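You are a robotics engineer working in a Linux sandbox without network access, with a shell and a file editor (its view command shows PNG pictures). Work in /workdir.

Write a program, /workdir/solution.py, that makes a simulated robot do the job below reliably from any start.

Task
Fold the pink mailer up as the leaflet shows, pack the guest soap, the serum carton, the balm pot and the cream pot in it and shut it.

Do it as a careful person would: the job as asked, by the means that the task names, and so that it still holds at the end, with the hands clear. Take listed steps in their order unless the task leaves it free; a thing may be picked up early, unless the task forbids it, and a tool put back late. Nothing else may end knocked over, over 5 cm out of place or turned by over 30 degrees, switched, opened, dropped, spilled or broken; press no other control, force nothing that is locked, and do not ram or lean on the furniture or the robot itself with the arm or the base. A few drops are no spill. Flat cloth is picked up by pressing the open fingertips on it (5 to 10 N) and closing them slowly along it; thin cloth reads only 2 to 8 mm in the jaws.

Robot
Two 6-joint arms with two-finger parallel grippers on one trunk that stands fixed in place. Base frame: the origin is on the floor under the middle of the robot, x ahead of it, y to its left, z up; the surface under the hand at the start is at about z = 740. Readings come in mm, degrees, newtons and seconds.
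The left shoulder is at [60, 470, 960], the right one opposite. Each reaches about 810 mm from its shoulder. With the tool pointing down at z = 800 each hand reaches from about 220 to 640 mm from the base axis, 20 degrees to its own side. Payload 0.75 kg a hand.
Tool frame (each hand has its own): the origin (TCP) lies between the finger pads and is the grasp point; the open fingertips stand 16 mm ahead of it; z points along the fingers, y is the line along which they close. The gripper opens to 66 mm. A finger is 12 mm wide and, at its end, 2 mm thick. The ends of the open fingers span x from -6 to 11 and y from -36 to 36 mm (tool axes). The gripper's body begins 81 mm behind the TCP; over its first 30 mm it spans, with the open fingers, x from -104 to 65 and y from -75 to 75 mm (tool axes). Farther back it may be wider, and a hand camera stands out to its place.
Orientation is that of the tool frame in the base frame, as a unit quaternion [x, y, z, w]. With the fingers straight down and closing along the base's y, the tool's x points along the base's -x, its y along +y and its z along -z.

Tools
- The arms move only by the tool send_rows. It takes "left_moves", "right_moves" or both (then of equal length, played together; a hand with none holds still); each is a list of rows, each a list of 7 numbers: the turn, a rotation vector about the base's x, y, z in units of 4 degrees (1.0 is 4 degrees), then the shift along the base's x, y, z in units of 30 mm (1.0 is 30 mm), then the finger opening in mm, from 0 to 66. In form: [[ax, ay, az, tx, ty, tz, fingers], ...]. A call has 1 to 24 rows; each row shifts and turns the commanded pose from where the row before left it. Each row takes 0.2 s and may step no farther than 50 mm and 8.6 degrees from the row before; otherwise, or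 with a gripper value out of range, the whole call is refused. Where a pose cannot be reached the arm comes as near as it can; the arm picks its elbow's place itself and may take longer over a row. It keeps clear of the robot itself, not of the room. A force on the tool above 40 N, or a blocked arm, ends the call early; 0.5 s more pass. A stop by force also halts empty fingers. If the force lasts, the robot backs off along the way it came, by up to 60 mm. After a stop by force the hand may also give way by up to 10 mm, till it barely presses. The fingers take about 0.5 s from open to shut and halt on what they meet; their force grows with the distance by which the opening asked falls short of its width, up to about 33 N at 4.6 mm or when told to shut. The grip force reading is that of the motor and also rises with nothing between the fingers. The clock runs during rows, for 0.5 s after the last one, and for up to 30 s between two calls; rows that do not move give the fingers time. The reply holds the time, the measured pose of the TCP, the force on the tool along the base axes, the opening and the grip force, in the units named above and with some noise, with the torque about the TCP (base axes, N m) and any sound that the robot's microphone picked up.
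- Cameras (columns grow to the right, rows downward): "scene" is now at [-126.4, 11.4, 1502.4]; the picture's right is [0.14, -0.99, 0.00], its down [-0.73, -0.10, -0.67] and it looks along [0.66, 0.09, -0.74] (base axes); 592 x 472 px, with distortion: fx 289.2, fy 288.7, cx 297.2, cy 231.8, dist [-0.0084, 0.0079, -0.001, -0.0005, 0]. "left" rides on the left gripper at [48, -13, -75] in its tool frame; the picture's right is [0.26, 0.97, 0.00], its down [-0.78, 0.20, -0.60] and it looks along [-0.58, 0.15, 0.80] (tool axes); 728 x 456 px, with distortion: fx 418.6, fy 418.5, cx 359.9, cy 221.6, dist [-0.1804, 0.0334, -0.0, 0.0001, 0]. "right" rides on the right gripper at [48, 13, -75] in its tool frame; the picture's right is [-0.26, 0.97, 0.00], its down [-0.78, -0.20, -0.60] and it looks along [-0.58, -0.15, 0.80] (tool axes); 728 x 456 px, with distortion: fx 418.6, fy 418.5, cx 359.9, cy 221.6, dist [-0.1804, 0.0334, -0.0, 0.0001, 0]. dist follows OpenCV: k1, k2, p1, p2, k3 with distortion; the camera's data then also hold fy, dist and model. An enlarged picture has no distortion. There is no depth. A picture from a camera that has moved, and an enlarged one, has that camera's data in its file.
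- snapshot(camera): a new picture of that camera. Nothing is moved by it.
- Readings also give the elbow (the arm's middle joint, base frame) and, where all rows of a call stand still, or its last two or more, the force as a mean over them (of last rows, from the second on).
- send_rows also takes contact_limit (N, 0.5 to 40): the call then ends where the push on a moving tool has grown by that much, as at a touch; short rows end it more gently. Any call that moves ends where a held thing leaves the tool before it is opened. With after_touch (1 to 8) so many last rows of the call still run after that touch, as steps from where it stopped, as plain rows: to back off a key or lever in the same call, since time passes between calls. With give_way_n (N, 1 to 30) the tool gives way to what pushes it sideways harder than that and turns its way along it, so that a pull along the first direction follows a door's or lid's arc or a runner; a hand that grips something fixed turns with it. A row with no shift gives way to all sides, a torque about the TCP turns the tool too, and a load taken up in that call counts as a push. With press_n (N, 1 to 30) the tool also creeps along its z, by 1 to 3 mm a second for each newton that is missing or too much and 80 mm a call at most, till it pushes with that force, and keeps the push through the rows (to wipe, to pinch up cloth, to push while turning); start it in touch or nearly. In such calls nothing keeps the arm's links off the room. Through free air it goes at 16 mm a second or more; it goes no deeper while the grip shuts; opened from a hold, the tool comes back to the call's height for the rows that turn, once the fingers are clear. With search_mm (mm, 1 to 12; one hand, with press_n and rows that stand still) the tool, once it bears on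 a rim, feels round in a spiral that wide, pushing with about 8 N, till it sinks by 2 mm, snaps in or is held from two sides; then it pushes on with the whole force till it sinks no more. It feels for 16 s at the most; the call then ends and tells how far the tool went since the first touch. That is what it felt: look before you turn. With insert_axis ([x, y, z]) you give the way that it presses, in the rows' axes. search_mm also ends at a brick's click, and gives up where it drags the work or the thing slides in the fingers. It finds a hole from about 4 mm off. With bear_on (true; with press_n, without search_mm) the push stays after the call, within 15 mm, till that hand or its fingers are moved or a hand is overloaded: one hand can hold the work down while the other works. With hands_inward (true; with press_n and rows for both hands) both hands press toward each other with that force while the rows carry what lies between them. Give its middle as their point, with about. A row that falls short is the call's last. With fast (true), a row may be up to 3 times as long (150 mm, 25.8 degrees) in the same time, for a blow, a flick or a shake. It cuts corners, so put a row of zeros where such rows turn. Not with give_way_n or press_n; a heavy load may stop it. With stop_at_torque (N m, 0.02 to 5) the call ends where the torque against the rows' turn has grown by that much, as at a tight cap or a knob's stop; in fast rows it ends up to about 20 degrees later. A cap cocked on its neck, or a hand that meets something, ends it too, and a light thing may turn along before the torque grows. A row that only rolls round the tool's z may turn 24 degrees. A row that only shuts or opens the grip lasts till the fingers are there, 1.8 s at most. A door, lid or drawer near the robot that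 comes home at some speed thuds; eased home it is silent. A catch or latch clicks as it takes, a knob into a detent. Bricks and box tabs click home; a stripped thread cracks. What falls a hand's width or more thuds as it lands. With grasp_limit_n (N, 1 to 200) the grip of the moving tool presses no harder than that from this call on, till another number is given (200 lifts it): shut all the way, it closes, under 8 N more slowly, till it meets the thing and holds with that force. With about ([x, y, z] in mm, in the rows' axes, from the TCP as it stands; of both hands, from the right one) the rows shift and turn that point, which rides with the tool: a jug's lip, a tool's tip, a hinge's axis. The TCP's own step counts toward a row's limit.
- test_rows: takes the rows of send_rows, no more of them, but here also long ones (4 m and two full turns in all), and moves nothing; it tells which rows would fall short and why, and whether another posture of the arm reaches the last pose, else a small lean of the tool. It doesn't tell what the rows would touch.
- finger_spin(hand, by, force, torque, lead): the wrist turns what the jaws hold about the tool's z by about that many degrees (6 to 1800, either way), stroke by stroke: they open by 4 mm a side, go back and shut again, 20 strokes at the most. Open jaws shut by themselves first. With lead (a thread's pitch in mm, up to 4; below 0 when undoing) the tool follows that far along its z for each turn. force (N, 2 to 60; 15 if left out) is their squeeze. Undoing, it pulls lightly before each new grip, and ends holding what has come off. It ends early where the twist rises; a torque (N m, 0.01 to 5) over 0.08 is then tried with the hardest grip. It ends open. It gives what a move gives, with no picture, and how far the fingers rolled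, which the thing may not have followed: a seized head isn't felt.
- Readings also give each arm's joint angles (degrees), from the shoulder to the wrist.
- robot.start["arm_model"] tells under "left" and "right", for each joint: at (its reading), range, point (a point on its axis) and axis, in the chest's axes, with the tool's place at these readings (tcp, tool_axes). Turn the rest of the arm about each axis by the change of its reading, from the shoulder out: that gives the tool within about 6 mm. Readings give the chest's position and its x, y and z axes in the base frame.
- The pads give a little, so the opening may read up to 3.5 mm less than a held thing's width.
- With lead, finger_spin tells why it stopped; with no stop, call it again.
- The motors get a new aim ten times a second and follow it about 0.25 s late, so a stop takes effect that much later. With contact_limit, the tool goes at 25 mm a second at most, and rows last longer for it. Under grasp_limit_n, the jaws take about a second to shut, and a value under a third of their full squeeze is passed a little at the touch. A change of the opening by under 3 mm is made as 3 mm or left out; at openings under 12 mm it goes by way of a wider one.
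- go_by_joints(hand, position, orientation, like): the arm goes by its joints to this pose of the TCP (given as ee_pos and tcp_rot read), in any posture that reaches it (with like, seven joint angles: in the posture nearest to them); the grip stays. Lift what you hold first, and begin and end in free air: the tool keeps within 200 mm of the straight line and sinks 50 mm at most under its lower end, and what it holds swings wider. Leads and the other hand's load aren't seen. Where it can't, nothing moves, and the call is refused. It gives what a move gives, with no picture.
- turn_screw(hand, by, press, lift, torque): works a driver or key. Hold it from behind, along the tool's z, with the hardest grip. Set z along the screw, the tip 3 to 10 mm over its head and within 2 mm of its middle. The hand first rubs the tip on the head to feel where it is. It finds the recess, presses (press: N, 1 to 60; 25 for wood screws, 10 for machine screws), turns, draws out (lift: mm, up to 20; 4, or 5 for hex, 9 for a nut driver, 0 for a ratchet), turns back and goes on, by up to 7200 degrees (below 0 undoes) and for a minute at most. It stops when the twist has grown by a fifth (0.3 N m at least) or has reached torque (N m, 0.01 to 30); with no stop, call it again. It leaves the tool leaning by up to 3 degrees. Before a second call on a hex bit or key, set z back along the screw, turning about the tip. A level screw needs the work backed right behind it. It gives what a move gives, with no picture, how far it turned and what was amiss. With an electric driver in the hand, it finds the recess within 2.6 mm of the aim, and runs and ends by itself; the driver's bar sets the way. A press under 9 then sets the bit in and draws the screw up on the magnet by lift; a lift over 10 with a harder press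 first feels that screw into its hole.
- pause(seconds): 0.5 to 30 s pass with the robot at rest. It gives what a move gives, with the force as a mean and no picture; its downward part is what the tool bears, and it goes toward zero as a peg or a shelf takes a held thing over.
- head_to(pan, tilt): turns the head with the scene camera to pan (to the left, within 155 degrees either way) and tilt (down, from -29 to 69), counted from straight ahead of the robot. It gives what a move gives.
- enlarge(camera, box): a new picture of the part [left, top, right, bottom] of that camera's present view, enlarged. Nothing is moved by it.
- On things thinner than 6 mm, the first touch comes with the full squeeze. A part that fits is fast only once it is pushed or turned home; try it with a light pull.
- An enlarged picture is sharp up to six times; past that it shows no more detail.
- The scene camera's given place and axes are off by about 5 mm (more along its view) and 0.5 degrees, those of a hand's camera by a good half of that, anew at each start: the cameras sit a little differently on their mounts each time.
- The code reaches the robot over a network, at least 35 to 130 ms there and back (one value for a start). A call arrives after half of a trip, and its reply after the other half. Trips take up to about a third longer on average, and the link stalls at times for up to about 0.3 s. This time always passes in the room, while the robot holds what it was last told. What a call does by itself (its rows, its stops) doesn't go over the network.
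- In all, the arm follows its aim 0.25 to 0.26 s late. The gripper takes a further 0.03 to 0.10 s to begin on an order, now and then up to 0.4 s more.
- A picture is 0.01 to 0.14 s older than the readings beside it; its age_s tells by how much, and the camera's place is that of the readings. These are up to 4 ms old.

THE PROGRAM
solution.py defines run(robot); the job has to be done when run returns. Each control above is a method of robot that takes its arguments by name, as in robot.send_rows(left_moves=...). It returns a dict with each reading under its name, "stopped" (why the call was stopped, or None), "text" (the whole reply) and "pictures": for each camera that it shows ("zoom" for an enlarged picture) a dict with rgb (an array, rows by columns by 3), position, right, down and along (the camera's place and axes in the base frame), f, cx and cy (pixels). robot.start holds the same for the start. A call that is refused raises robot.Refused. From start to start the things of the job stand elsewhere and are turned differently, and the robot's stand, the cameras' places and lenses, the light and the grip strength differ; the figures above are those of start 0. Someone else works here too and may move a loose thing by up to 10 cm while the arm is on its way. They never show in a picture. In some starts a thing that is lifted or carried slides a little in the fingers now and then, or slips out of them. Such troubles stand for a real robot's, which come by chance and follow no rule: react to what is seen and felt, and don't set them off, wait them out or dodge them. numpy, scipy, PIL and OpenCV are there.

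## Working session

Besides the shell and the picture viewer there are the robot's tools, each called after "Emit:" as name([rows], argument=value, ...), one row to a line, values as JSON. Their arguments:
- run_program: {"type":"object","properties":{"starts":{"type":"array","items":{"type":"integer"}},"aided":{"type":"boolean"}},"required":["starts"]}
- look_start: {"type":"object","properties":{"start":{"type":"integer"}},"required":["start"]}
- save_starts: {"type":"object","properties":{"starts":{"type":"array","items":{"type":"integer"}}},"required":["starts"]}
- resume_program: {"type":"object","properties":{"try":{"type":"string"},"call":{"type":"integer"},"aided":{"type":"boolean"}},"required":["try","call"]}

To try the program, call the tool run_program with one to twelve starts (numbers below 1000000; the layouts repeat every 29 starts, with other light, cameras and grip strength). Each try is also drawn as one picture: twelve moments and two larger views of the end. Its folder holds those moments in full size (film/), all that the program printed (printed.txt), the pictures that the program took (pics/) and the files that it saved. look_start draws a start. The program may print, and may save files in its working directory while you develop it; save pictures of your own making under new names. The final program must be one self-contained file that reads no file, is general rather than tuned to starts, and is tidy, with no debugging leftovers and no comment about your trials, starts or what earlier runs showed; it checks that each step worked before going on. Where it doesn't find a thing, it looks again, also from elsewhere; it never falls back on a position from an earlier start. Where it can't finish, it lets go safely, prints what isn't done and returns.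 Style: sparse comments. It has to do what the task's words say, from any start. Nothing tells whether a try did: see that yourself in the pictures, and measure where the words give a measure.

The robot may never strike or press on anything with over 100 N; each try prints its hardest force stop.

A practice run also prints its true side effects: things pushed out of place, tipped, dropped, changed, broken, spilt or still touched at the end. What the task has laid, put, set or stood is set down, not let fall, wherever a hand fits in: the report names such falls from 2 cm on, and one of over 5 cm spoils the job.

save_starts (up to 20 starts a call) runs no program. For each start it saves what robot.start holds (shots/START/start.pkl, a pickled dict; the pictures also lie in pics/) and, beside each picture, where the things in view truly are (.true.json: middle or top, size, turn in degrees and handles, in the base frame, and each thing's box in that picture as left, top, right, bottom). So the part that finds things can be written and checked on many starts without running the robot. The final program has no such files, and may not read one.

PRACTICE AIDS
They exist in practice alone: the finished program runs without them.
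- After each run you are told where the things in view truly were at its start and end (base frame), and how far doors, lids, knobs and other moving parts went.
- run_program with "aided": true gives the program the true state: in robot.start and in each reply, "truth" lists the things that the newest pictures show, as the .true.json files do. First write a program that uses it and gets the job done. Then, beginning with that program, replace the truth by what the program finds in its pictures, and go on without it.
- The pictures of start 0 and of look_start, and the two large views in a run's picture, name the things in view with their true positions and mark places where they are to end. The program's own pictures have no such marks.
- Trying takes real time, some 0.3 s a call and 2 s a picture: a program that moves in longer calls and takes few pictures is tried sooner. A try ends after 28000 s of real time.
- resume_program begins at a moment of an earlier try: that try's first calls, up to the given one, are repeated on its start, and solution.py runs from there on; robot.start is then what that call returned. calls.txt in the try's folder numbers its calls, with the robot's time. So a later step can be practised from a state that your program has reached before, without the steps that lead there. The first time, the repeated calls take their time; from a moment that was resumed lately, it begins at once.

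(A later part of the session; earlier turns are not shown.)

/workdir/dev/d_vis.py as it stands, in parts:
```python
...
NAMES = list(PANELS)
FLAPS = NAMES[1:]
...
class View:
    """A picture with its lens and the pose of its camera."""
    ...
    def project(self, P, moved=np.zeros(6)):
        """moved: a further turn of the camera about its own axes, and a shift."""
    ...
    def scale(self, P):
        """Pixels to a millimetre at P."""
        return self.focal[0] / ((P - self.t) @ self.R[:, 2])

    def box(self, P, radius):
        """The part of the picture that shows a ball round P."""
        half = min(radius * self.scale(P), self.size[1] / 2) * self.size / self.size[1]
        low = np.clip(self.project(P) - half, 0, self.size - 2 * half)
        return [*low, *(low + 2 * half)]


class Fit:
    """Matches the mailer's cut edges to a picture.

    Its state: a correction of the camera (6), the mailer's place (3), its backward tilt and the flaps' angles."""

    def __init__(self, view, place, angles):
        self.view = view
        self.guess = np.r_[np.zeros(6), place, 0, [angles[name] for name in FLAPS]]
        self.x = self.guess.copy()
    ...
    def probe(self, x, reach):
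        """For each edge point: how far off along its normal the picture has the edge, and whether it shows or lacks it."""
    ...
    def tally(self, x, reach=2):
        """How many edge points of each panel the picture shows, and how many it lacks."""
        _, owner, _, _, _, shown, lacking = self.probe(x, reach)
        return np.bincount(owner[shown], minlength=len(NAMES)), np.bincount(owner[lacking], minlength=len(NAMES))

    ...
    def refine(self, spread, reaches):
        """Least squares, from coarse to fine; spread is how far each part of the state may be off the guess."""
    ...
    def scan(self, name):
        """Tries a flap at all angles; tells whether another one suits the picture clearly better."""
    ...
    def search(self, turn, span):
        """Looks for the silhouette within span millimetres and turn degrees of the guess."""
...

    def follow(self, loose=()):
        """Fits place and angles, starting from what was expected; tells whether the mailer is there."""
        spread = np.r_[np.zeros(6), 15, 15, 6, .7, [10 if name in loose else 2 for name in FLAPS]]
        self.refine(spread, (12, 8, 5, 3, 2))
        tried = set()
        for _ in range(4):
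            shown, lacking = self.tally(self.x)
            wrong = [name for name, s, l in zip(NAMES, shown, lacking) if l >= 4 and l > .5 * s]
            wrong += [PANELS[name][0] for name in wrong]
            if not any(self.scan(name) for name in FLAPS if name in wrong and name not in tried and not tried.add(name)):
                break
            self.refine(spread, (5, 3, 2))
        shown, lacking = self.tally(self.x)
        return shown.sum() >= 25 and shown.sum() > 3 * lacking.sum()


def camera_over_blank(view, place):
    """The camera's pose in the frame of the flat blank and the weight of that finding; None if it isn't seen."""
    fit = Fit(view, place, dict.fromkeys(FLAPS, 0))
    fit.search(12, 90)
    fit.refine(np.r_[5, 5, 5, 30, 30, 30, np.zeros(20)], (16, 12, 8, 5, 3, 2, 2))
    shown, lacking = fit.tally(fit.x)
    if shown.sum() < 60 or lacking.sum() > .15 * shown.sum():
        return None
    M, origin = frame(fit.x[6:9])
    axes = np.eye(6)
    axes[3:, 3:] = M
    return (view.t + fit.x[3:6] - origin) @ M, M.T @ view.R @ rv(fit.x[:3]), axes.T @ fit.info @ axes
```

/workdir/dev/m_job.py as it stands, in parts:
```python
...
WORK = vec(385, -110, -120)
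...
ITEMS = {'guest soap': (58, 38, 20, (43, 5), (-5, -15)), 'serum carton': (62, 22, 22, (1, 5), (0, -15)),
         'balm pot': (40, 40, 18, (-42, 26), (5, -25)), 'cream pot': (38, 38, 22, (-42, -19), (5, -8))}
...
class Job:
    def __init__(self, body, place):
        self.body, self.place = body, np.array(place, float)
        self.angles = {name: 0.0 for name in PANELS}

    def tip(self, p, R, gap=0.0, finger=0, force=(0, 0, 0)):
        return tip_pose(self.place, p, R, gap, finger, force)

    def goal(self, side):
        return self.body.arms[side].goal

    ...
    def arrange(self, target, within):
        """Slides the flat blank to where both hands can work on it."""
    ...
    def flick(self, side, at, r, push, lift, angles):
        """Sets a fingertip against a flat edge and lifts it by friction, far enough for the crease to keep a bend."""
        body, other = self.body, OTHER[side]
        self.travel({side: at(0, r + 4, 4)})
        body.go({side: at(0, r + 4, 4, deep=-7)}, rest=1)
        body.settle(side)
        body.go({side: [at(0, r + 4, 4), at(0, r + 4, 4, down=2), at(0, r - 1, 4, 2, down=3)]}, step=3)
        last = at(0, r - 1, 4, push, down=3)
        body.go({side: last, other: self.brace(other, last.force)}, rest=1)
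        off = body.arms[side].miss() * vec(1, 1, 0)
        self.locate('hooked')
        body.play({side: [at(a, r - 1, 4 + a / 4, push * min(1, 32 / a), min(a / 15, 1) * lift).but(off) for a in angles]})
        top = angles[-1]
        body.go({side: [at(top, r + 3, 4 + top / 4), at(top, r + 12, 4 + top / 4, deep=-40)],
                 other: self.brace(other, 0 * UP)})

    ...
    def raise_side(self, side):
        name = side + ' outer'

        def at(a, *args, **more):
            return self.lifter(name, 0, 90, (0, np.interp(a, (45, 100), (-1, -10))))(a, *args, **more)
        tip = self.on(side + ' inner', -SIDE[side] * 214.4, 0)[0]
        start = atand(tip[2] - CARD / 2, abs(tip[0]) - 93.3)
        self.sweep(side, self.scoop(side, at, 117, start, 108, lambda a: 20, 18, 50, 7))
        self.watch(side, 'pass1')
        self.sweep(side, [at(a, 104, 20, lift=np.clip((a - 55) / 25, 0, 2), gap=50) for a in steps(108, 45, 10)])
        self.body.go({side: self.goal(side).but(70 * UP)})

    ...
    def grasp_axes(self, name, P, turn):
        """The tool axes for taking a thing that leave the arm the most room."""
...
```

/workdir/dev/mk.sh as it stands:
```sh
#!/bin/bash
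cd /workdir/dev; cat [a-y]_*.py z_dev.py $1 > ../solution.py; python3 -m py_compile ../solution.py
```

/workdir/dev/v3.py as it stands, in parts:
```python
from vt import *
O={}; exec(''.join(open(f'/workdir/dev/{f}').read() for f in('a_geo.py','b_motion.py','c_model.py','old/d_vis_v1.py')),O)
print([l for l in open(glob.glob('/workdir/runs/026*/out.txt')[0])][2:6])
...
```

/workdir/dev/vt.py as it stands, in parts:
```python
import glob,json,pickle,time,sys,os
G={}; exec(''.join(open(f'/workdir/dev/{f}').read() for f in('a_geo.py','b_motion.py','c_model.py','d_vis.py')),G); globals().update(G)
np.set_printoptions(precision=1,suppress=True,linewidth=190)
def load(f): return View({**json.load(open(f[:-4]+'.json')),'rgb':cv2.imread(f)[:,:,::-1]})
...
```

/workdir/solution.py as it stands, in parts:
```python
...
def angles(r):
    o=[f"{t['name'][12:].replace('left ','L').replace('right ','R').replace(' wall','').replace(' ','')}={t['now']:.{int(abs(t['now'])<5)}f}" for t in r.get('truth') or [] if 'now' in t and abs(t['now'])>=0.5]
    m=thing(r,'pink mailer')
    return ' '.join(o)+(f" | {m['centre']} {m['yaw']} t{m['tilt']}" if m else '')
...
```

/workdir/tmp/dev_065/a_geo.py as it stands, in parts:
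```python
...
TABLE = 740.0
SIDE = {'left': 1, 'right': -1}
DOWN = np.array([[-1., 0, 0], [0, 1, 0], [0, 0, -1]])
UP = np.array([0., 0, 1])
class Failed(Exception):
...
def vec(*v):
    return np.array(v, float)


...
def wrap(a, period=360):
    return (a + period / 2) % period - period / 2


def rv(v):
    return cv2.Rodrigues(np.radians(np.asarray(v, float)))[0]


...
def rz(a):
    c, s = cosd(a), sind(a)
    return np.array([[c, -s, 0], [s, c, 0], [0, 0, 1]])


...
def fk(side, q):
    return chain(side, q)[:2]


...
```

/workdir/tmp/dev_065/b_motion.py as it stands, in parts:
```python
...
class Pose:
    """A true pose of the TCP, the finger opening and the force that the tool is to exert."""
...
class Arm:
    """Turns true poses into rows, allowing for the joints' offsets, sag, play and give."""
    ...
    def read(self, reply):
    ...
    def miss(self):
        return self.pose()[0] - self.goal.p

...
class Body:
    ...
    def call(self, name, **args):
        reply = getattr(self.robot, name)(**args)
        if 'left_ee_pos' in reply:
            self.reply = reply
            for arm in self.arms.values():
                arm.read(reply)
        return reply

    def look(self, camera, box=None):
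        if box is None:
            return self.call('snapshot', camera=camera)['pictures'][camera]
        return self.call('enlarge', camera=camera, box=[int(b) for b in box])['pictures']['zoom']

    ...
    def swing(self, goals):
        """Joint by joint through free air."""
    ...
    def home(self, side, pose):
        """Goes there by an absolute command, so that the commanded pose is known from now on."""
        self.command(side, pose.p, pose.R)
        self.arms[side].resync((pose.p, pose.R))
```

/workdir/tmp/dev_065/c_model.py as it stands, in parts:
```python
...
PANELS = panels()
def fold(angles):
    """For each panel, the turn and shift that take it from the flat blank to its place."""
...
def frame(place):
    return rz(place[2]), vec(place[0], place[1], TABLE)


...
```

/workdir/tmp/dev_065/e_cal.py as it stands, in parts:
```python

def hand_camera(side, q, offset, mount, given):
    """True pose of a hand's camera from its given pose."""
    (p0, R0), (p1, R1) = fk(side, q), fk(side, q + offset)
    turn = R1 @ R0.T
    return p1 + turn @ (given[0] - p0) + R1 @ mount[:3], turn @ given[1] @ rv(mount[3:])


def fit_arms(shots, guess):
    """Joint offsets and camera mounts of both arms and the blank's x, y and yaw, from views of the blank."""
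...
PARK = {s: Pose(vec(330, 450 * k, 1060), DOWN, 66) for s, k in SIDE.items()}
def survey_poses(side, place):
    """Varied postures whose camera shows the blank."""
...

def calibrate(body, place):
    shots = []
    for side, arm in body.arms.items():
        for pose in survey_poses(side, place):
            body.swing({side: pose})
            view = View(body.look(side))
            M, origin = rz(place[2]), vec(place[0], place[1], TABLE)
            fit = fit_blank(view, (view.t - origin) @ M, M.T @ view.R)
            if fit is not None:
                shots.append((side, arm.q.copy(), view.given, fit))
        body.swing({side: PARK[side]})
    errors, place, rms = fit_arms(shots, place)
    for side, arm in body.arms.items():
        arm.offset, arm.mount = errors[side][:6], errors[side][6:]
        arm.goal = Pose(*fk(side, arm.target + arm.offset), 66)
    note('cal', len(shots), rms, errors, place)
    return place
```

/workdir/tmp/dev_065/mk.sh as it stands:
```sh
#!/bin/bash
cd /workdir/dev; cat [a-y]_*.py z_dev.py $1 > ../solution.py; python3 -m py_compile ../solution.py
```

```bash
cd /workdir/dev && python3 - <<'E'
import re
s=open('d_vis.py').read()
old=s[s.index("    def box(self, P, radius):"):s.index("class Fit:")]
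new='''    def box(self, points, margin):
        """The part of the picture that shows the points and so many millimetres round them."""
        uv = self.project(points)
        low, high = uv.min(0), uv.max(0)
        half = np.clip(((high - low + 2 * margin * self.scale(points.mean(0))) / self.size).max(), 1 / 6, 1) * self.size / 2
        low = np.clip((low + high) / 2 - half, 0, self.size - 2 * half)
        return [*low, *(low + 2 * half)]


'''
s=s.replace(old,new)
old=s[s.index("    def follow(self, loose=()):"):s.index("def camera_over_blank")]
new='''    def follow(self, doubt, tilt):
        """Fits place and angles, starting from what was expected; tells whether the mailer is there."""
        spread = np.r_[np.zeros(6), 15, 15, 6, tilt, [doubt[name] for name in FLAPS]]
        self.refine(spread, (12, 8, 5, 3, 2))
        untried = {name for name in FLAPS if doubt[name]}
        for _ in range(4):
            shown, lacking = self.tally(self.x)
            wrong = [name for name, s, l in zip(NAMES, shown, lacking) if l >= 4 and l > .5 * s]
            wrong += [PANELS[name][0] for name in wrong]
            if shown.sum() < lacking.sum():
                break
            for name in [name for name in FLAPS if name in wrong and name in untried]:
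                untried.remove(name)
                if self.scan(name):
                    break
            else:
                break
            self.refine(spread, (5, 3, 2))
        shown, lacking = self.tally(self.x)
        return shown.sum() >= 25 and shown.sum() > 3 * lacking.sum()


def corners(place, angles):
    M, origin = frame(place)
    return origin + np.vstack([np.c_[PANELS[name][3], np.zeros(len(PANELS[name][3]))] @ R.T + t
                               for name, (R, t) in fold(angles).items()]) @ M.T


class Eye:
    """The scene camera. The head stays where it is put, so that one correction of its pose serves throughout."""

    def __init__(self, body):
        self.body = body
        body.call('head_to', pan=0, tilt=52)
        self.whole = View(body.look('scene'))

    def view(self, points, margin):
        view = View(self.body.look('scene', self.whole.box(points, margin)))
        view.R, view.t = self.whole.R, self.whole.t
        return view

    def align(self, place):
        """Corrects the pose by the flat blank, whose place is known; tells whether it was seen there."""
        fit = Fit(self.view(corners(place, {}), 45), place, dict.fromkeys(FLAPS, 0))
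        fit.search(3, 32)
        fit.x[3:5] = place[:2] - fit.x[6:8]
        fit.x[6:9] = fit.guess[6:9] = place
        fit.refine(np.r_[.6, .6, .6, 7, 7, 7, np.zeros(20)], (14, 10, 6, 4, 2, 2))
        shown, lacking = fit.tally(fit.x)
        if shown.sum() < 100 or lacking.sum() > .15 * shown.sum():
            return False
        self.whole.R, self.whole.t = self.whole.R @ rv(fit.x[:3]), self.whole.t + fit.x[3:6]
        return True


'''
s=s.replace(old,new)
open('d_vis.py','w').write(s)

o=open('old/d_vis_v1.py').read()
c=open('e_cal.py').read()
fa=o[o.index('def hand_camera'):]
c=c[:c.index('def calibrate')]
c='\n\n# ---------------------------------------------------------------- calibration\n\n'+c.lstrip('\n')+fa.rstrip('\n')+'''


def calibrate(body, place):
    """Finds both arms' errors and the blank's true place from the hand cameras; None if the views disagree."""
    shots = []
    for side, arm in body.arms.items():
        for pose in survey_poses(side, place):
            body.swing({side: pose})
            view = View(body.look(side))
            found = camera_over_blank(view, place)
            if found:
                shots.append((side, arm.q.copy(), (view.t, view.R), found))
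        body.swing({side: PARK[side]})
    if min(sum(shot[0] == side for shot in shots) for side in SIDE) < 4:
        return None
    errors, place, misfit = fit_arms(shots, place)
    note('cal', len(shots), misfit, errors, place)
    if misfit > 3:
        return None
    for side, arm in body.arms.items():
        arm.offset, arm.mount = errors[side][:6], errors[side][6:]
        arm.goal = Pose(*fk(side, arm.target + arm.offset), 66)
    return place
'''
open('e_cal.py','w').write(c)

m=open('m_job.py').read()
old=m[m.index("    def __init__(self, body, place):"):m.index("    def tip(self, p, R")]
new='''    def __init__(self, body):
        self.body, self.eye = body, None
        self.place, self.angles, self.fixed = vec(380, -100, -90), dict.fromkeys(FLAPS, 0.0), set()

    def locate(self, *loose, wide=False):
        """Finds the mailer anew; the loose flaps may be well off the angles expected."""
        doubt = {name: 0 if name in self.fixed else 10 if name in loose else 2 if angle else .7
                 for name, angle in self.angles.items()}
        held = any(arm.goal.force[2] < -10 for arm in self.body.arms.values())
        for turn, span in ((0, 25), (36, 130), (180, 330))[2 * wide:]:
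            fit = Fit(self.eye.view(corners(self.place, self.angles), span), self.place, self.angles)
            if turn:
                fit.search(turn, span)
            if wide:
                self.place = fit.x[6:9]
                return self.locate(*loose)
            if fit.follow(doubt, 0 if held else .7):
                break
        else:
            raise Failed('the mailer is not to be seen')
        self.fit, self.place = fit, fit.x[6:9].copy()
        self.angles = {name: angle if abs(angle) > 2.5 or name in loose or self.angles[name] else 0.0
                       for name, angle in zip(FLAPS, fit.x[10:])}

'''
m=m.replace(old,new)
m=re.sub(r"        self\.locate\('(\w+)', [^\n]*\n",r"        self.watch('\1')\n",m)
m=m.replace("self.locate('hooked')","self.watch('hooked')")
m=re.sub(r"self\.watch\((side|'left'), ",r"self.watch(",m)
open('m_job.py','w').write(m)
E
cp z_dev.py old/z_dev_v1.py; mv e[0-9]*.py t[0-9]*.py old/
cat > z_dev.py <<'E'


import pickle, os, glob
np.set_printoptions(precision=1, suppress=True, linewidth=200)
_out=open('out.txt','a')
def note(*a): print(*a,file=_out,flush=True)
_call=Body.call; CALLS=[0]; LAST={}; WATCH=[]
def _logged(self,name,**k):
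    r=_call(self,name,**k); CALLS[0]+=1; LAST['r']=r
    for l in r.get('text','').split('\n'):
        if 'ound' in l or 'click' in l or 'stopped' in l: note(CALLS[0],'>>',l[:170])
    return r
Body.call=_logged
def thing(r,name):
    for t in r.get('truth') or []:
        if t['name']==name: return t
def short(n): return n[12:].replace('wall top','top').replace(' wall','').replace('lid wing','wing').replace(' flap','')
def tiny(n): return n.replace('left ','L').replace('right ','R').replace(' ear','E').replace('front','fr').replace('back','bk')
def true_angles(r): return {short(t['name']):t['now'] for t in r.get('truth') or [] if 'now' in t}
def true_place(r,angles=None):
    m=thing(r,'pink mailer')
    if not m: return None
    A=dict(angles or {}); T={short(t['name']):t for t in r['truth'] if 'now' in t}; A.update({n:t['now'] for n,t in T.items()})
    F=fold(A); P=[(0,0)]; Q=[m['centre'][:2]]
    for n,t in T.items():
        o=np.array(PANELS[n][3]); c=vec(*(o.min(0)+o.max(0))/2,1.4); P.append((F[n][0]@c+F[n][1])[:2]); Q.append(t['centre'][:2])
    P,Q=np.array(P),np.array(Q)
    if len(P)<4: return vec(*m['centre'][:2],m['yaw'])
    return least_squares(lambda x:(x[:2]+P@rz(x[2])[:2,:2].T-Q).ravel(),vec(*m['centre'][:2],m['yaw']),loss='cauchy',f_scale=.6).x
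def hands(job):
    M=rz(job.place[2])
    return ' '.join(f"{s[0]}:m{(a.miss()@M).round().astype(int)}F{(a.felt@M).round().astype(int)}g{a.gap:.0f}" for s,a in job.body.arms.items() if a.pose()[0][2]<TABLE+75 or np.abs(a.goal.force).max()>0)
def keep(im,tag): os.makedirs('v',exist_ok=True); cv2.imwrite(f'v/{CALLS[0]:03d}_{tag.replace(" ","_")}.png',im)
def overlay(F):
    im=F.view.rgb[:,:,::-1].copy(); _,_,uv,n,off,sh,la=F.probe(F.x,2)
    for p,s,l in zip(uv,sh,la): cv2.circle(im,tuple(int(v) for v in p*8),7,(0,200,0) if s else (0,0,255) if l else (0,255,255),-1,cv2.LINE_AA,3)
    return im
_locate=Job.locate
def _loc(self,*loose,**k):
    import sys,time
    who=sys._getframe(1).f_code.co_name; before=dict(place=self.place.copy(),angles=dict(self.angles),fixed=set(self.fixed),loose=loose,R=self.eye.whole.R,t=self.eye.whole.t); t0=time.process_time()
    try: _locate(self,*loose,**k)
    except Failed: note(CALLS[0],who,'LOST',true_angles(LAST['r']),true_place(LAST['r'])); raise
    if k.get('wide'): return
    r=LAST['r']; T=true_angles(r); p=true_place(r,self.angles); F=self.fit; sh,la=F.tally(F.x); sp=dict(zip(FLAPS,F.spread[10:]))
    txt=[f"{tiny(n)}={a:.0f}"+(f"/{T[n]:.0f}" if n in T else '')+(f"~{sp[n]:.0f}" if sp[n]>2.5 else '') for n,a in self.angles.items() if n in loose or (n in T and abs(T[n]-a)>4) or abs(a-before['angles'][n])>5]
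    note(CALLS[0],who,self.place.round().astype(int),'' if p is None else f"e{(self.place-p).round(1)}",f"{sh.sum()}-{la.sum()}",*txt,hands(self))
    keep(overlay(F),who); pickle.dump({**before,'picture':{k:v for k,v in r['pictures']['zoom'].items() if k!='rgb'},'truth':T,'true_place':p,'found':(self.place,self.angles)},open(f'v/{CALLS[0]:03d}.pkl','wb'))
Job.locate=_loc
def _watch(self,tag):
    import sys
    who=sys._getframe(1).f_code.co_name
    if who not in WATCH and 'all' not in WATCH: return note('  ',who,tag,hands(self))
    v=self.eye.view(corners(self.place,self.angles),20); T=true_angles(LAST['r'])
    note('  ',CALLS[0],who,tag,*[f"{tiny(n)}={a:.0f}" for n,a in T.items() if abs(a-self.angles[n])>3],hands(self)); keep(v.rgb[:,:,::-1],who+'_'+tag)
Job.watch=_watch
def ck(job,tag):
    d=dict(arms={s:{**a.__dict__,'goal':a.goal.__dict__,'trail':[]} for s,a in job.body.arms.items()},calls=CALLS[0],whole=job.eye.whole.__dict__,job={k:v for k,v in job.__dict__.items() if k not in('body','eye','fit')})
    pickle.dump(d,open(f'ck_{tag}.pkl','wb')); note('==',tag,'call',CALLS[0],'t',job.body.reply.get('time'))
def rejob(robot,run,tag):
    d=pickle.load(open(glob.glob(f'/workdir/runs/{run}*/ck_{tag}.pkl')[0],'rb'))
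    body=Body.__new__(Body); body.robot=robot; body.reply=robot.start; body.arms={}
    for s,v in d['arms'].items():
        a=Arm.__new__(Arm); a.__dict__.update(v); a.goal=Pose(**v['goal']); body.arms[s]=a
    CALLS[0]=d['calls']; job=Job(body); job.__dict__.update(d['job']); job.eye=Eye.__new__(Eye); job.eye.body=body
    job.eye.whole=View.__new__(View); job.eye.whole.__dict__.update(d['whole']); return job
def items(job,tag):
    v=job.eye.view(corners(job.place,{**job.angles,'lid':90}),10); r=LAST['r']; M,O=frame(true_place(r,job.angles) if thing(r,'pink mailer') else job.place); keep(v.rgb[:,:,::-1],tag)
    note('   ',*[f"{n[:5]}{((vec(*t['centre'])-O)@M).round().astype(int).tolist()}y{wrap(t['yaw']-job.place[2],180):.0f}t{t['tilt']}" for n in ITEMS for t in [thing(r,n)] if t])
E
cat > n_plan.py <<'E'

    def prepare(self):
        """Brings the blank to where the hand cameras see it well, and calibrates arms and head on it."""
        for side in SIDE:
            self.body.home(side, PARK[side])
        self.eye = Eye(self.body)
        self.locate(wide=True)
        for _ in range(3):
            self.arrange(WORK, 25)
            self.body.swing(PARK)
            self.locate()
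            before, place = self.place, calibrate(self.body, self.place)
            self.locate()
            if place is not None and np.abs(self.place - before).max() < 3 and self.eye.align(place):
                self.place = place
                return
        raise Failed('the arms cannot be calibrated')
E
cat > e1.py <<'E'
def run(robot):
    job=Job(Body(robot)); body=job.body; job.prepare(); job.locate(); ck(job,'cal')
    B=np.array([[x,y,760] for x in (200,600) for y in (120,500)],float); out=[]
    v=job.eye.view(B,0); r=LAST['r']; out.append(dict(kind='wide',pic=r['pictures']['zoom'],R=v.R,t=v.t,truth=r['truth']))
    P=np.array([thing(r,n)['centre'] for n in ITEMS if thing(r,n)]); note(len(P))
    v=job.eye.view(P,50); r=LAST['r']; out.append(dict(kind='near',pic=r['pictures']['zoom'],R=v.R,t=v.t,truth=r['truth']))
    for n in ITEMS:
        t=thing(r,n); p=vec(*t['centre'][:2],748); R=job.grasp_axes(n,p,t['yaw']); a=body.arms['left']
        body.swing({'left':Pose(p+62*UP-10*R[:,2],R,66)}); pic=body.look('left'); w=View(pic); tc,Rc=hand_camera('left',a.q,a.offset,a.mount,(w.t,w.R))
        out.append(dict(kind=n,pic=pic,R=Rc,t=tc,truth=LAST['r']['truth'],hand=a.pose()))
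        v=job.eye.view(p[None]+10*UP,60); out.append(dict(kind='s '+n,pic=LAST['r']['pictures']['zoom'],R=v.R,t=v.t,truth=LAST['r']['truth']))
        body.swing({'left':Pose(vec(320,250,900),DOWN,66)})
    pickle.dump(out,open('items.pkl','wb')); body.swing(PARK)
    job.arrange(WORK,7); job.locate(); ck(job,'work')
E
./mk.sh e1.py && grep -n "locate\|watch" m_job.py | head -40
```

```text
110:            self.locate()
149:        self.locate('hooked')
196:        self.locate('130', 220, (0, 40, 70))
203:        self.locate('slid', 220, (0, 40, 70))
205:        self.locate('top', 220, (0, 40, 70))
238:        self.locate('top', 130, (-k * 70, 0, 40))
254:        self.locate('top', 130, (-k * 70, 0, 40))
277:        self.watch(side, 'pass1')
308:        self.watch(side, 'rolled')
321:        self.watch(side, 'shut')
323:        self.watch(side, 'rocked')
330:        self.watch(side, 'pressed')
375:        self.watch(side, 'round')
379:        self.watch(side, 'flat')
407:        self.watch('left', 'held')
410:        self.watch('left', 'turned')
443:        self.watch('left', 'steered')
445:        self.watch('left', 'half')
447:        self.watch('left', 'in')
449:        self.watch('left', 'over')
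451:        self.watch('left', 'down')Traceback (most recent call last):
  File "<stdin>", line 77, in <module>
ValueError: substring not found
```

```bash
cd /workdir/dev && head -8 e_cal.py && python3 - <<'E'
import re
c=open('e_cal.py').read()
c=c[:c.index('def calibrate')]
c='\n\n# ---------------------------------------------------------------- calibration\n\n'+c.lstrip('\n')+'''def calibrate(body, place):
    """Finds both arms' errors and the blank's true place from the hand cameras; None if the views disagree."""
    shots = []
    for side, arm in body.arms.items():
        for pose in survey_poses(side, place):
            body.swing({side: pose})
            view = View(body.look(side))
            found = camera_over_blank(view, place)
            if found:
                shots.append((side, arm.q.copy(), (view.t, view.R), found))
        body.swing({side: PARK[side]})
    if min(sum(shot[0] == side for shot in shots) for side in SIDE) < 4:
        return None
    errors, place, misfit = fit_arms(shots, place)
    note('cal', len(shots), misfit, errors, place)
    if misfit > 3:
        return None
    for side, arm in body.arms.items():
        arm.offset, arm.mount = errors[side][:6], errors[side][6:]
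        arm.goal = Pose(*fk(side, arm.target + arm.offset), 66)
    return place
'''
open('e_cal.py','w').write(c)

m=open('m_job.py').read()
old=m[m.index("    def __init__(self, body, place):"):m.index("    def tip(self, p, R")]
new='''    def __init__(self, body):
        self.body, self.eye = body, None
        self.place, self.angles, self.fixed = vec(380, -100, -90), dict.fromkeys(FLAPS, 0.0), set()

    def locate(self, *loose, wide=False):
        """Finds the mailer anew; the loose flaps may be well off the angles expected."""
        doubt = {name: 0 if name in self.fixed else 10 if name in loose else 2 if angle else .7
                 for name, angle in self.angles.items()}
        held = any(arm.goal.force[2] < -10 for arm in self.body.arms.values())
        for turn, span in ((0, 25), (36, 130), (180, 330))[2 * wide:]:
            fit = Fit(self.eye.view(corners(self.place, self.angles), span), self.place, self.angles)
            if turn:
                fit.search(turn, span)
            if wide:
                self.place = fit.x[6:9]
                return self.locate(*loose)
            if fit.follow(doubt, 0 if held else .7):
                break
        else:
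            raise Failed('the mailer is not to be seen')
        self.fit, self.place = fit, fit.x[6:9].copy()
        self.angles = {name: angle if abs(angle) > 2.5 or name in loose or self.angles[name] else 0.0
                       for name, angle in zip(FLAPS, fit.x[10:])}

'''
m=m.replace(old,new)
m=re.sub(r"        self\.locate\('(\w+)', [^\n]*\n",r"        self.watch('\1')\n",m)
m=m.replace("self.locate('hooked')","self.watch('hooked')")
m=re.sub(r"self\.watch\((side|'left'), ",r"self.watch(",m)
open('m_job.py','w').write(m.rstrip('\n')+'\n')
E
./mk.sh e1.py; grep -c . ../solution.py; grep -n "^def \|^class " ../solution.py | wc -l
```

```text
def hand_camera(side, q, offset, mount, given):
    """True pose of a hand's camera from its given pose."""
    (p0, R0), (p1, R1) = fk(side, q), fk(side, q + offset)
    turn = R1 @ R0.T
    return p1 + turn @ (given[0] - p0) + R1 @ mount[:3], turn @ given[1] @ rv(mount[3:])

1142
62
```

Emit:
run_program(starts=[0,1,10,13,26], aided=true)

```text
start 0: the program ran to its end; ended at 121 s after 69 calls; force stops 0; side effects: none; picture: runs/066_start0/film.png
truly, at the start (base frame, mm): pink mailer middle [331.0, -65.0, 741.0], turned -112.0 degrees; guest soap middle [237.0, 336.0, 758.0], turned -89.0 degrees; pink mailer inside top [334.0, -66.0, 743.0], turned -112.0 degrees; serum carton middle [330.0, 244.0, 759.0], turned -98.0 degrees; balm pot middle [234.0, 243.0, 757.0], turned -83.0 degrees; cream pot middle [333.0, 334.0, 759.0], turned -105.0 degrees; sample board middle [282.0, 289.0, 744.0], turned -93.0 degrees; pink mailer front wall middle [251.0, -33.0, 741.0], turned to 0.0 degrees (shut 90.0, open 0.0); mailer leaflet middle [586.0, 305.0, 873.0], turned -83.0 degrees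; pink mailer left front ear middle [295.0, 73.0, 741.0], turned to -0.0 degrees (shut 90.0, open 0.0); pink mailer left outer wall middle [376.0, 49.0, 741.0], turned to -0.0 degrees (shut 90.0, open 0.0); pink mailer right front ear middle [210.0, -141.0, 741.0], turned to -0.0 degrees (shut 90.0, open 0.0); pink mailer left wall top middle [388.0, 79.0, 741.0], turned to 0.0 degrees (shut 90.0, open 0.0); pink mailer back wall middle [410.0, -97.0, 741.0], turned to -0.0 degrees (shut 90.0, open 0.0); pink mailer right outer wall middle [285.0, -179.0, 741.0], turned to -0.0 degrees (shut 90.0, open 0.0); pink mailer left back ear middle [451.0, 11.0, 741.0], turned to 0.0 degrees (shut 90.0, open 0.0)
truly, at the end (base frame, mm): pink mailer middle [379.0, -115.0, 742.0], turned -119.0 degrees; guest soap middle [237.0, 336.0, 758.0], turned -89.0 degrees; pink mailer inside top [383.0, -117.0, 743.0], turned -119.0 degrees; serum carton middle [330.0, 244.0, 759.0], turned -98.0 degrees; balm pot middle [234.0, 243.0, 757.0], turned -83.0 degrees; cream pot middle [333.0, 334.0, 759.0], turned -105.0 degrees; orange cloth middle [294.0, -523.0, 765.0], its own corners [[380.0, -498.0, 745.0], [362.0, -568.0, 745.0], [328.0, -565.0, 750.0], [233.0, -440.0, 745.0]], 26% lying open; cloth tray middle [310.0, -525.0, 752.0], turned -90.0 degrees; sample board middle [282.0, 289.0, 744.0], turned -93.0 degrees; pink mailer right inner wall middle [290.0, -279.0, 742.0], turned to 0.0 degrees (shut 90.0, open 0.0); mailer leaflet middle [586.0, 305.0, 873.0], turned -83.0 degrees; pink mailer right wall top middle [305.0, -251.0, 742.0], turned to 0.4 degrees (shut 90.0, open 0.0); pink mailer right back ear middle [398.0, -257.0, 742.0], turned to 0.0 degrees (shut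 90.0, open 0.0); pink mailer right lid wing middle [479.0, -288.0, 742.0], turned to 0.0 degrees (shut 90.0, open 0.0); pink mailer right outer wall middle [320.0, -223.0, 742.0], turned to -0.0 degrees (shut 90.0, open 0.0); pink mailer right front ear middle [250.0, -176.0, 742.0], turned to 0.0 degrees (shut 90.0, open 0.0)
truly, parts that move: pink mailer front wall turns from 90 (shut) to 0 (open) degrees: 0 at the start, 0 to 0 on the way, 0 at the end; pink mailer left front ear turns from 90 (shut) to 0 (open) degrees: -0 at the start, -0 to -0 on the way, 0 at the end; pink mailer left outer wall turns from 90 (shut) to 0 (open) degrees: -0 at the start, -0 to -0 on the way, -0 at the end; pink mailer right front ear turns from 90 (shut) to 0 (open) degrees: -0 at the start, -0 to -0 on the way, 0 at the end; pink mailer left wall top turns from 90 (shut) to 0 (open) degrees: 0 at the start, 0 to 0.4 on the way, 0.4 at the end; pink mailer back wall turns from 90 (shut) to 0 (open) degrees: -0 at the start, -0 to -0 on the way, -0 at the end; pink mailer right outer wall turns from 90 (shut) to 0 (open) degrees: -0 at the start, -0 to -0 on the way, -0 at the end; pink mailer left back ear turns from 90 (shut) to 0 (open) degrees: 0 at the start, 0 to 0 on the way, 0 at the end

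start 1: the program ran to its end; ended at 158 s after 86 calls; force stops 0; side effects: none; picture: runs/066_start1/film.png
truly, at the start (base frame, mm): pink mailer middle [284.0, -92.0, 741.0], turned -72.0 degrees; guest soap middle [330.0, 366.0, 758.0], turned -91.0 degrees; pink mailer inside top [288.0, -91.0, 743.0], turned -72.0 degrees; serum carton middle [420.0, 271.0, 759.0], turned -100.0 degrees; balm pot middle [324.0, 273.0, 757.0], turned -85.0 degrees; cream pot middle [426.0, 361.0, 759.0], turned -107.0 degrees; pink mailer left outer wall middle [246.0, 24.0, 741.0], turned to -0.0 degrees (shut 90.0, open 0.0); pink mailer left back ear middle [328.0, 43.0, 741.0], turned to 0.0 degrees (shut 90.0, open 0.0); pink mailer left wall top middle [236.0, 55.0, 741.0], turned to 0.0 degrees (shut 90.0, open 0.0); pink mailer left inner wall middle [226.0, 85.0, 741.0], turned to 0.0 degrees (shut 90.0, open 0.0); pink mailer back wall middle [365.0, -65.0, 741.0], turned to -0.0 degrees (shut 90.0, open 0.0); pink mailer left lid wing middle [414.0, 59.0, 741.0], turned to 0.0 degrees (shut 90.0, open 0.0); pink mailer front wall middle [203.0, -118.0, 741.0], turned to 0.0 degrees (shut 90.0, open 0.0); pink mailer lid middle [445.0, -39.0, 741.0], turned to -0.0 degrees (shut 90.0, open 0.0); pink mailer right back ear middle [399.0, -175.0, 741.0], turned to 0.0 degrees (shut 90.0, open 0.0); pink mailer right outer wall middle [322.0, -208.0, 741.0], turned to -0.0 degrees (shut 90.0, open 0.0)
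truly, at the end (base frame, mm): pink mailer middle [385.0, -112.0, 742.0], turned -118.0 degrees; guest soap middle [377.0, 329.0, 758.0], turned -89.0 degrees; pink mailer inside top [388.0, -113.0, 743.0], turned -118.0 degrees; serum carton middle [420.0, 271.0, 759.0], turned -100.0 degrees; balm pot middle [324.0, 273.0, 757.0], turned -85.0 degrees; cream pot middle [426.0, 361.0, 759.0], turned -107.0 degrees; pink mailer right outer wall middle [327.0, -220.0, 742.0], turned to -0.0 degrees (shut 90.0, open 0.0); pink mailer left outer wall middle [443.0, -4.0, 741.0], turned to -0.0 degrees (shut 90.0, open 0.0); pink mailer right wall top middle [312.0, -248.0, 742.0], turned to 0.3 degrees (shut 90.0, open 0.0); pink mailer left wall top middle [458.0, 25.0, 742.0], turned to 0.3 degrees (shut 90.0, open 0.0); pink mailer left inner wall middle [473.0, 53.0, 742.0], turned to 0.0 degrees (shut 90.0, open 0.0); pink mailer right inner wall middle [297.0, -276.0, 742.0], turned to 0.0 degrees (shut 90.0, open 0.0); pink mailer right back ear middle [405.0, -253.0, 742.0], turned to 0.0 degrees (shut 90.0, open 0.0); pink mailer left front ear middle [365.0, 29.0, 742.0], turned to 0.0 degrees (shut 90.0, open 0.0); pink mailer right front ear middle [256.0, -173.0, 742.0], turned to 0.0 degrees (shut 90.0, open 0.0); pink mailer left back ear middle [513.0, -50.0, 742.0], turned to 0.0 degrees (shut 90.0, open 0.0)
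truly, parts that move: pink mailer left outer wall turns from 90 (shut) to 0 (open) degrees: -0 at the start, -0 to 0.1 on the way, -0 at the end; pink mailer left back ear turns from 90 (shut) to 0 (open) degrees: 0 at the start, 0 to 0 on the way, 0 at the end; pink mailer left wall top turns from 90 (shut) to 0 (open) degrees: 0 at the start, 0 to 0.3 on the way, 0.3 at the end; pink mailer left inner wall turns from 90 (shut) to 0 (open) degrees: 0 at the start, 0 to 0 on the way, 0 at the end; pink mailer back wall turns from 90 (shut) to 0 (open) degrees: -0 at the start, -0 to -0 on the way, 0 at the end; pink mailer left lid wing turns from 90 (shut) to 0 (open) degrees: 0 at the start, 0 to 0 on the way, 0 at the end; pink mailer front wall turns from 90 (shut) to 0 (open) degrees: 0 at the start, 0 to 0.1 on the way, 0.1 at the end; pink mailer lid turns from 90 (shut) to 0 (open) degrees: -0 at the start, -0 to -0 on the way, -0 at the end

start 10: the program ran to its end; ended at 160 s after 89 calls; force stops 0; side effects: none; picture: runs/066_start10/film.png
truly, at the start (base frame, mm): pink mailer middle [440.0, -250.0, 741.0], turned -117.0 degrees; guest soap middle [552.0, 170.0, 758.0], turned 97.0 degrees; pink mailer inside top [443.0, -251.0, 743.0], turned -117.0 degrees; serum carton middle [450.0, 252.0, 759.0], turned 88.0 degrees; balm pot middle [545.0, 263.0, 757.0], turned 103.0 degrees; cream pot middle [456.0, 162.0, 759.0], turned 81.0 degrees; pink mailer front wall middle [364.0, -212.0, 741.0], turned to 0.0 degrees (shut 90.0, open 0.0); sample board middle [502.0, 212.0, 744.0], turned 93.0 degrees; pink mailer left front ear middle [416.0, -109.0, 741.0], turned to -0.0 degrees (shut 90.0, open 0.0); pink mailer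 left outer wall middle [495.0, -140.0, 741.0], turned to -0.0 degrees (shut 90.0, open 0.0); pink mailer back wall middle [516.0, -288.0, 741.0], turned to -0.0 degrees (shut 90.0, open 0.0); pink mailer left wall top middle [509.0, -111.0, 741.0], turned to 0.0 degrees (shut 90.0, open 0.0); pink mailer right front ear middle [313.0, -315.0, 741.0], turned to -0.0 degrees (shut 90.0, open 0.0); pink mailer right outer wall middle [385.0, -359.0, 741.0], turned to -0.0 degrees (shut 90.0, open 0.0); pink mailer left back ear middle [566.0, -185.0, 741.0], turned to 0.0 degrees (shut 90.0, open 0.0); pink mailer left inner wall middle [523.0, -83.0, 741.0], turned to 0.0 degrees (shut 90.0, open 0.0)
truly, at the end (base frame, mm): pink mailer middle [386.0, -107.0, 742.0], turned -120.0 degrees; guest soap middle [552.0, 170.0, 758.0], turned 97.0 degrees; pink mailer inside top [389.0, -109.0, 743.0], turned -120.0 degrees; serum carton middle [450.0, 252.0, 759.0], turned 88.0 degrees; balm pot middle [545.0, 263.0, 757.0], turned 103.0 degrees; cream pot middle [456.0, 162.0, 759.0], turned 81.0 degrees; pink mailer left outer wall middle [447.0, -1.0, 742.0], turned to -0.0 degrees (shut 90.0, open 0.0); pink mailer right outer wall middle [325.0, -213.0, 742.0], turned to -0.0 degrees (shut 90.0, open 0.0); pink mailer left wall top middle [463.0, 27.0, 742.0], turned to 0.2 degrees (shut 90.0, open 0.0); pink mailer right wall top middle [309.0, -241.0, 742.0], turned to 0.5 degrees (shut 90.0, open 0.0); pink mailer left inner wall middle [479.0, 55.0, 742.0], turned to 0.0 degrees (shut 90.0, open 0.0); pink mailer right back ear middle [402.0, -248.0, 742.0], turned to 0.0 degrees (shut 90.0, open 0.0); pink mailer right inner wall middle [293.0, -269.0, 742.0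], turned to -0.0 degrees (shut 90.0, open 0.0); pink mailer left front ear middle [370.0, 35.0, 742.0], turned to 0.0 degrees (shut 90.0, open 0.0); pink mailer left back ear middle [516.0, -49.0, 742.0], turned to 0.0 degrees (shut 90.0, open 0.0); pink mailer right front ear middle [256.0, -165.0, 742.0], turned to 0.0 degrees (shut 90.0, open 0.0)
truly, parts that move: pink mailer front wall turns from 90 (shut) to 0 (open) degrees: 0 at the start, 0 to 0.1 on the way, 0 at the end; pink mailer left front ear turns from 90 (shut) to 0 (open) degrees: -0 at the start, -0 to -0 on the way, 0 at the end; pink mailer left outer wall turns from 90 (shut) to 0 (open) degrees: -0 at the start, -0 to 0.1 on the way, -0 at the end; pink mailer back wall turns from 90 (shut) to 0 (open) degrees: -0 at the start, -0 to -0 on the way, 0 at the end; pink mailer left wall top turns from 90 (shut) to 0 (open) degrees: 0 at the start, 0 to 0.2 on the way, 0.2 at the end; pink mailer right front ear turns from 90 (shut) to 0 (open) degrees: -0 at the start, -0 to -0 on the way, 0 at the end; pink mailer right outer wall turns from 90 (shut) to 0 (open) degrees: -0 at the start, -0.1 to -0 on the way, -0 at the end; pink mailer left back ear turns from 90 (shut) to 0 (open) degrees: 0 at the start, 0 to 0 on the way, 0 at the end

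start 13: the program crashed; ended at 194 s after 106 calls; force stops 0; side effects: none; picture: runs/066_start13/film.png
truly, at the start (base frame, mm): pink mailer middle [333.0, -95.0, 741.0], turned -110.0 degrees; guest soap middle [337.0, 444.0, 758.0], turned -153.0 degrees; pink mailer inside top [337.0, -96.0, 743.0], turned -110.0 degrees; serum carton middle [296.0, 319.0, 759.0], turned -162.0 degrees; balm pot middle [252.0, 405.0, 757.0], turned -147.0 degrees; cream pot middle [378.0, 357.0, 759.0], turned -169.0 degrees; pink mailer left front ear middle [294.0, 42.0, 741.0], turned to -0.0 degrees (shut 90.0, open 0.0); pink mailer left outer wall middle [375.0, 20.0, 741.0], turned to -0.0 degrees (shut 90.0, open 0.0); pink mailer left wall top middle [387.0, 51.0, 741.0], turned to 0.0 degrees (shut 90.0, open 0.0); pink mailer front wall middle [253.0, -65.0, 741.0], turned to 0.0 degrees (shut 90.0, open 0.0); pink mailer left inner wall middle [397.0, 80.0, 741.0], turned to 0.0 degrees (shut 90.0, open 0.0); sample board middle [315.0, 382.0, 744.0], turned -157.0 degrees; pink mailer left back ear middle [452.0, -16.0, 741.0], turned to 0.0 degrees (shut 90.0, open 0.0); mailer leaflet middle [592.0, 295.0, 873.0], turned -90.0 degrees; pink mailer back wall middle [414.0, -124.0, 741.0], turned to -0.0 degrees (shut 90.0, open 0.0); pink mailer right front ear middle [215.0, -174.0, 741.0], turned to -0.0 degrees (shut 90.0, open 0.0)
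truly, at the end (base frame, mm): pink mailer middle [384.0, -111.0, 742.0], turned -118.0 degrees; guest soap middle [337.0, 444.0, 758.0], turned -153.0 degrees; pink mailer inside top [387.0, -113.0, 743.0], turned -118.0 degrees; serum carton middle [296.0, 319.0, 759.0], turned -162.0 degrees; balm pot middle [252.0, 405.0, 757.0], turned -147.0 degrees; cream pot middle [378.0, 357.0, 759.0], turned -169.0 degrees; orange cloth middle [294.0, -523.0, 765.0], its own corners [[380.0, -498.0, 745.0], [362.0, -568.0, 745.0], [328.0, -565.0, 750.0], [233.0, -440.0, 745.0]], 26% lying open; cloth tray middle [310.0, -525.0, 752.0], turned -90.0 degrees; sample board middle [315.0, 382.0, 744.0], turned -157.0 degrees; pink mailer right inner wall middle [296.0, -275.0, 742.0], turned to -0.0 degrees (shut 90.0, open 0.0); pink mailer right wall top middle [311.0, -247.0, 742.0], turned to 0.4 degrees (shut 90.0, open 0.0); mailer leaflet middle [592.0, 295.0, 873.0], turned -90.0 degrees; pink mailer right back ear middle [404.0, -252.0, 742.0], turned to 0.0 degrees (shut 90.0, open 0.0); pink mailer right lid wing middle [485.0, -282.0, 742.0], turned to 0.0 degrees (shut 90.0, open 0.0); pink mailer right outer wall middle [326.0, -219.0, 742.0], turned to 0.0 degrees (shut 90.0, open 0.0); pink mailer right front ear middle [255.0, -172.0, 742.0], turned to 0.0 degrees (shut 90.0, open 0.0)
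truly, parts that move: pink mailer left front ear turns from 90 (shut) to 0 (open) degrees: -0 at the start, -0 to -0 on the way, 0 at the end; pink mailer left outer wall turns from 90 (shut) to 0 (open) degrees: -0 at the start, -0 to -0 on the way, -0 at the end; pink mailer left wall top turns from 90 (shut) to 0 (open) degrees: 0 at the start, 0 to 0.3 on the way, 0.3 at the end; pink mailer front wall turns from 90 (shut) to 0 (open) degrees: 0 at the start, 0 to 0 on the way, 0 at the end; pink mailer left inner wall turns from 90 (shut) to 0 (open) degrees: 0 at the start, 0 to 0 on the way, 0 at the end; pink mailer left back ear turns from 90 (shut) to 0 (open) degrees: 0 at the start, 0 to 0 on the way, 0 at the end; pink mailer back wall turns from 90 (shut) to 0 (open) degrees: -0 at the start, -0 to -0 on the way, -0 at the end; pink mailer right front ear turns from 90 (shut) to 0 (open) degrees: -0 at the start, -0 to -0 on the way, 0 at the end
Traceback (most recent call last):
  File "solution.py", line 1350, in run
    job=Job(Body(robot)); body=job.body; job.prepare(); job.locate(); ck(job,'cal')
                                         ~~~~~~~~~~~^^
  File "solution.py", line 1279, in prepare
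    raise Failed('the arms cannot be calibrated')
<run_path>.Failed: the arms cannot be calibrated

start 26: the program ran to its end; ended at 155 s after 86 calls; force stops 0; side effects: none; picture: runs/066_start26/film.png
truly, at the start (base frame, mm): pink mailer middle [401.0, -234.0, 741.0], turned -93.0 degrees; guest soap middle [536.0, 275.0, 758.0], turned 180.0 degrees; pink mailer inside top [405.0, -234.0, 743.0], turned -93.0 degrees; serum carton middle [442.0, 183.0, 759.0], turned 171.0 degrees; balm pot middle [443.0, 279.0, 757.0], turned -174.0 degrees; cream pot middle [532.0, 179.0, 759.0], turned 164.0 degrees; sample board middle [487.0, 230.0, 744.0], turned 176.0 degrees; pink mailer left front ear middle [324.0, -114.0, 741.0], turned to -0.0 degrees (shut 90.0, open 0.0); pink mailer front wall middle [316.0, -229.0, 741.0], turned to 0.0 degrees (shut 90.0, open 0.0); pink mailer left outer wall middle [409.0, -111.0, 741.0], turned to -0.0 degrees (shut 90.0, open 0.0); pink mailer left wall top middle [411.0, -79.0, 741.0], turned to 0.0 degrees (shut 90.0, open 0.0); pink mailer left inner wall middle [412.0, -47.0, 741.0], turned to 0.0 degrees (shut 90.0, open 0.0); pink mailer left back ear middle [492.0, -124.0, 741.0], turned to 0.0 degrees (shut 90.0, open 0.0); pink mailer back wall middle [487.0, -239.0, 741.0], turned to -0.0 degrees (shut 90.0, open 0.0); pink mailer right front ear middle [311.0, -343.0, 741.0], turned to -0.0 degrees (shut 90.0, open 0.0); pink mailer right outer wall middle [394.0, -356.0, 741.0], turned to -0.0 degrees (shut 90.0, open 0.0)
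truly, at the end (base frame, mm): pink mailer middle [383.0, -111.0, 742.0], turned -120.0 degrees; guest soap middle [536.0, 275.0, 758.0], turned 180.0 degrees; pink mailer inside top [387.0, -113.0, 743.0], turned -120.0 degrees; serum carton middle [442.0, 183.0, 759.0], turned 171.0 degrees; balm pot middle [443.0, 279.0, 757.0], turned -174.0 degrees; cream pot middle [532.0, 179.0, 759.0], turned 164.0 degrees; pink mailer right outer wall middle [322.0, -217.0, 742.0], turned to -0.0 degrees (shut 90.0, open 0.0); pink mailer left outer wall middle [444.0, -4.0, 742.0], turned to -0.0 degrees (shut 90.0, open 0.0); pink mailer right wall top middle [306.0, -245.0, 742.0], turned to 0.4 degrees (shut 90.0, open 0.0); pink mailer left wall top middle [460.0, 24.0, 742.0], turned to 0.3 degrees (shut 90.0, open 0.0); pink mailer right back ear middle [399.0, -252.0, 742.0], turned to 0.1 degrees (shut 90.0, open 0.0); pink mailer left inner wall middle [476.0, 51.0, 742.0], turned to -0.0 degrees (shut 90.0, open 0.0); pink mailer right inner wall middle [290.0, -273.0, 742.0], turned to 0.0 degrees (shut 90.0, open 0.0); pink mailer left front ear middle [367.0, 31.0, 742.0], turned to 0.0 degrees (shut 90.0, open 0.0); pink mailer left back ear middle [513.0, -53.0, 742.0], turned to 0.0 degrees (shut 90.0, open 0.0); pink mailer right front ear middle [253.0, -168.0, 742.0], turned to 0.0 degrees (shut 90.0, open 0.0)
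truly, parts that move: pink mailer left front ear turns from 90 (shut) to 0 (open) degrees: -0 at the start, -0 to -0 on the way, 0 at the end; pink mailer front wall turns from 90 (shut) to 0 (open) degrees: 0 at the start, 0 to 0 on the way, 0 at the end; pink mailer left outer wall turns from 90 (shut) to 0 (open) degrees: -0 at the start, -0 to -0 on the way, -0 at the end; pink mailer left wall top turns from 90 (shut) to 0 (open) degrees: 0 at the start, 0 to 0.3 on the way, 0.3 at the end; pink mailer left inner wall turns from 90 (shut) to 0 (open) degrees: 0 at the start, 0 to 0 on the way, -0 at the end; pink mailer left back ear turns from 90 (shut) to 0 (open) degrees: 0 at the start, 0 to 0 on the way, 0 at the end; pink mailer back wall turns from 90 (shut) to 0 (open) degrees: -0 at the start, -0 to -0 on the way, -0 at the end; pink mailer right front ear turns from 90 (shut) to 0 (open) degrees: -0 at the start, -0 to -0 on the way, 0 at the end
```

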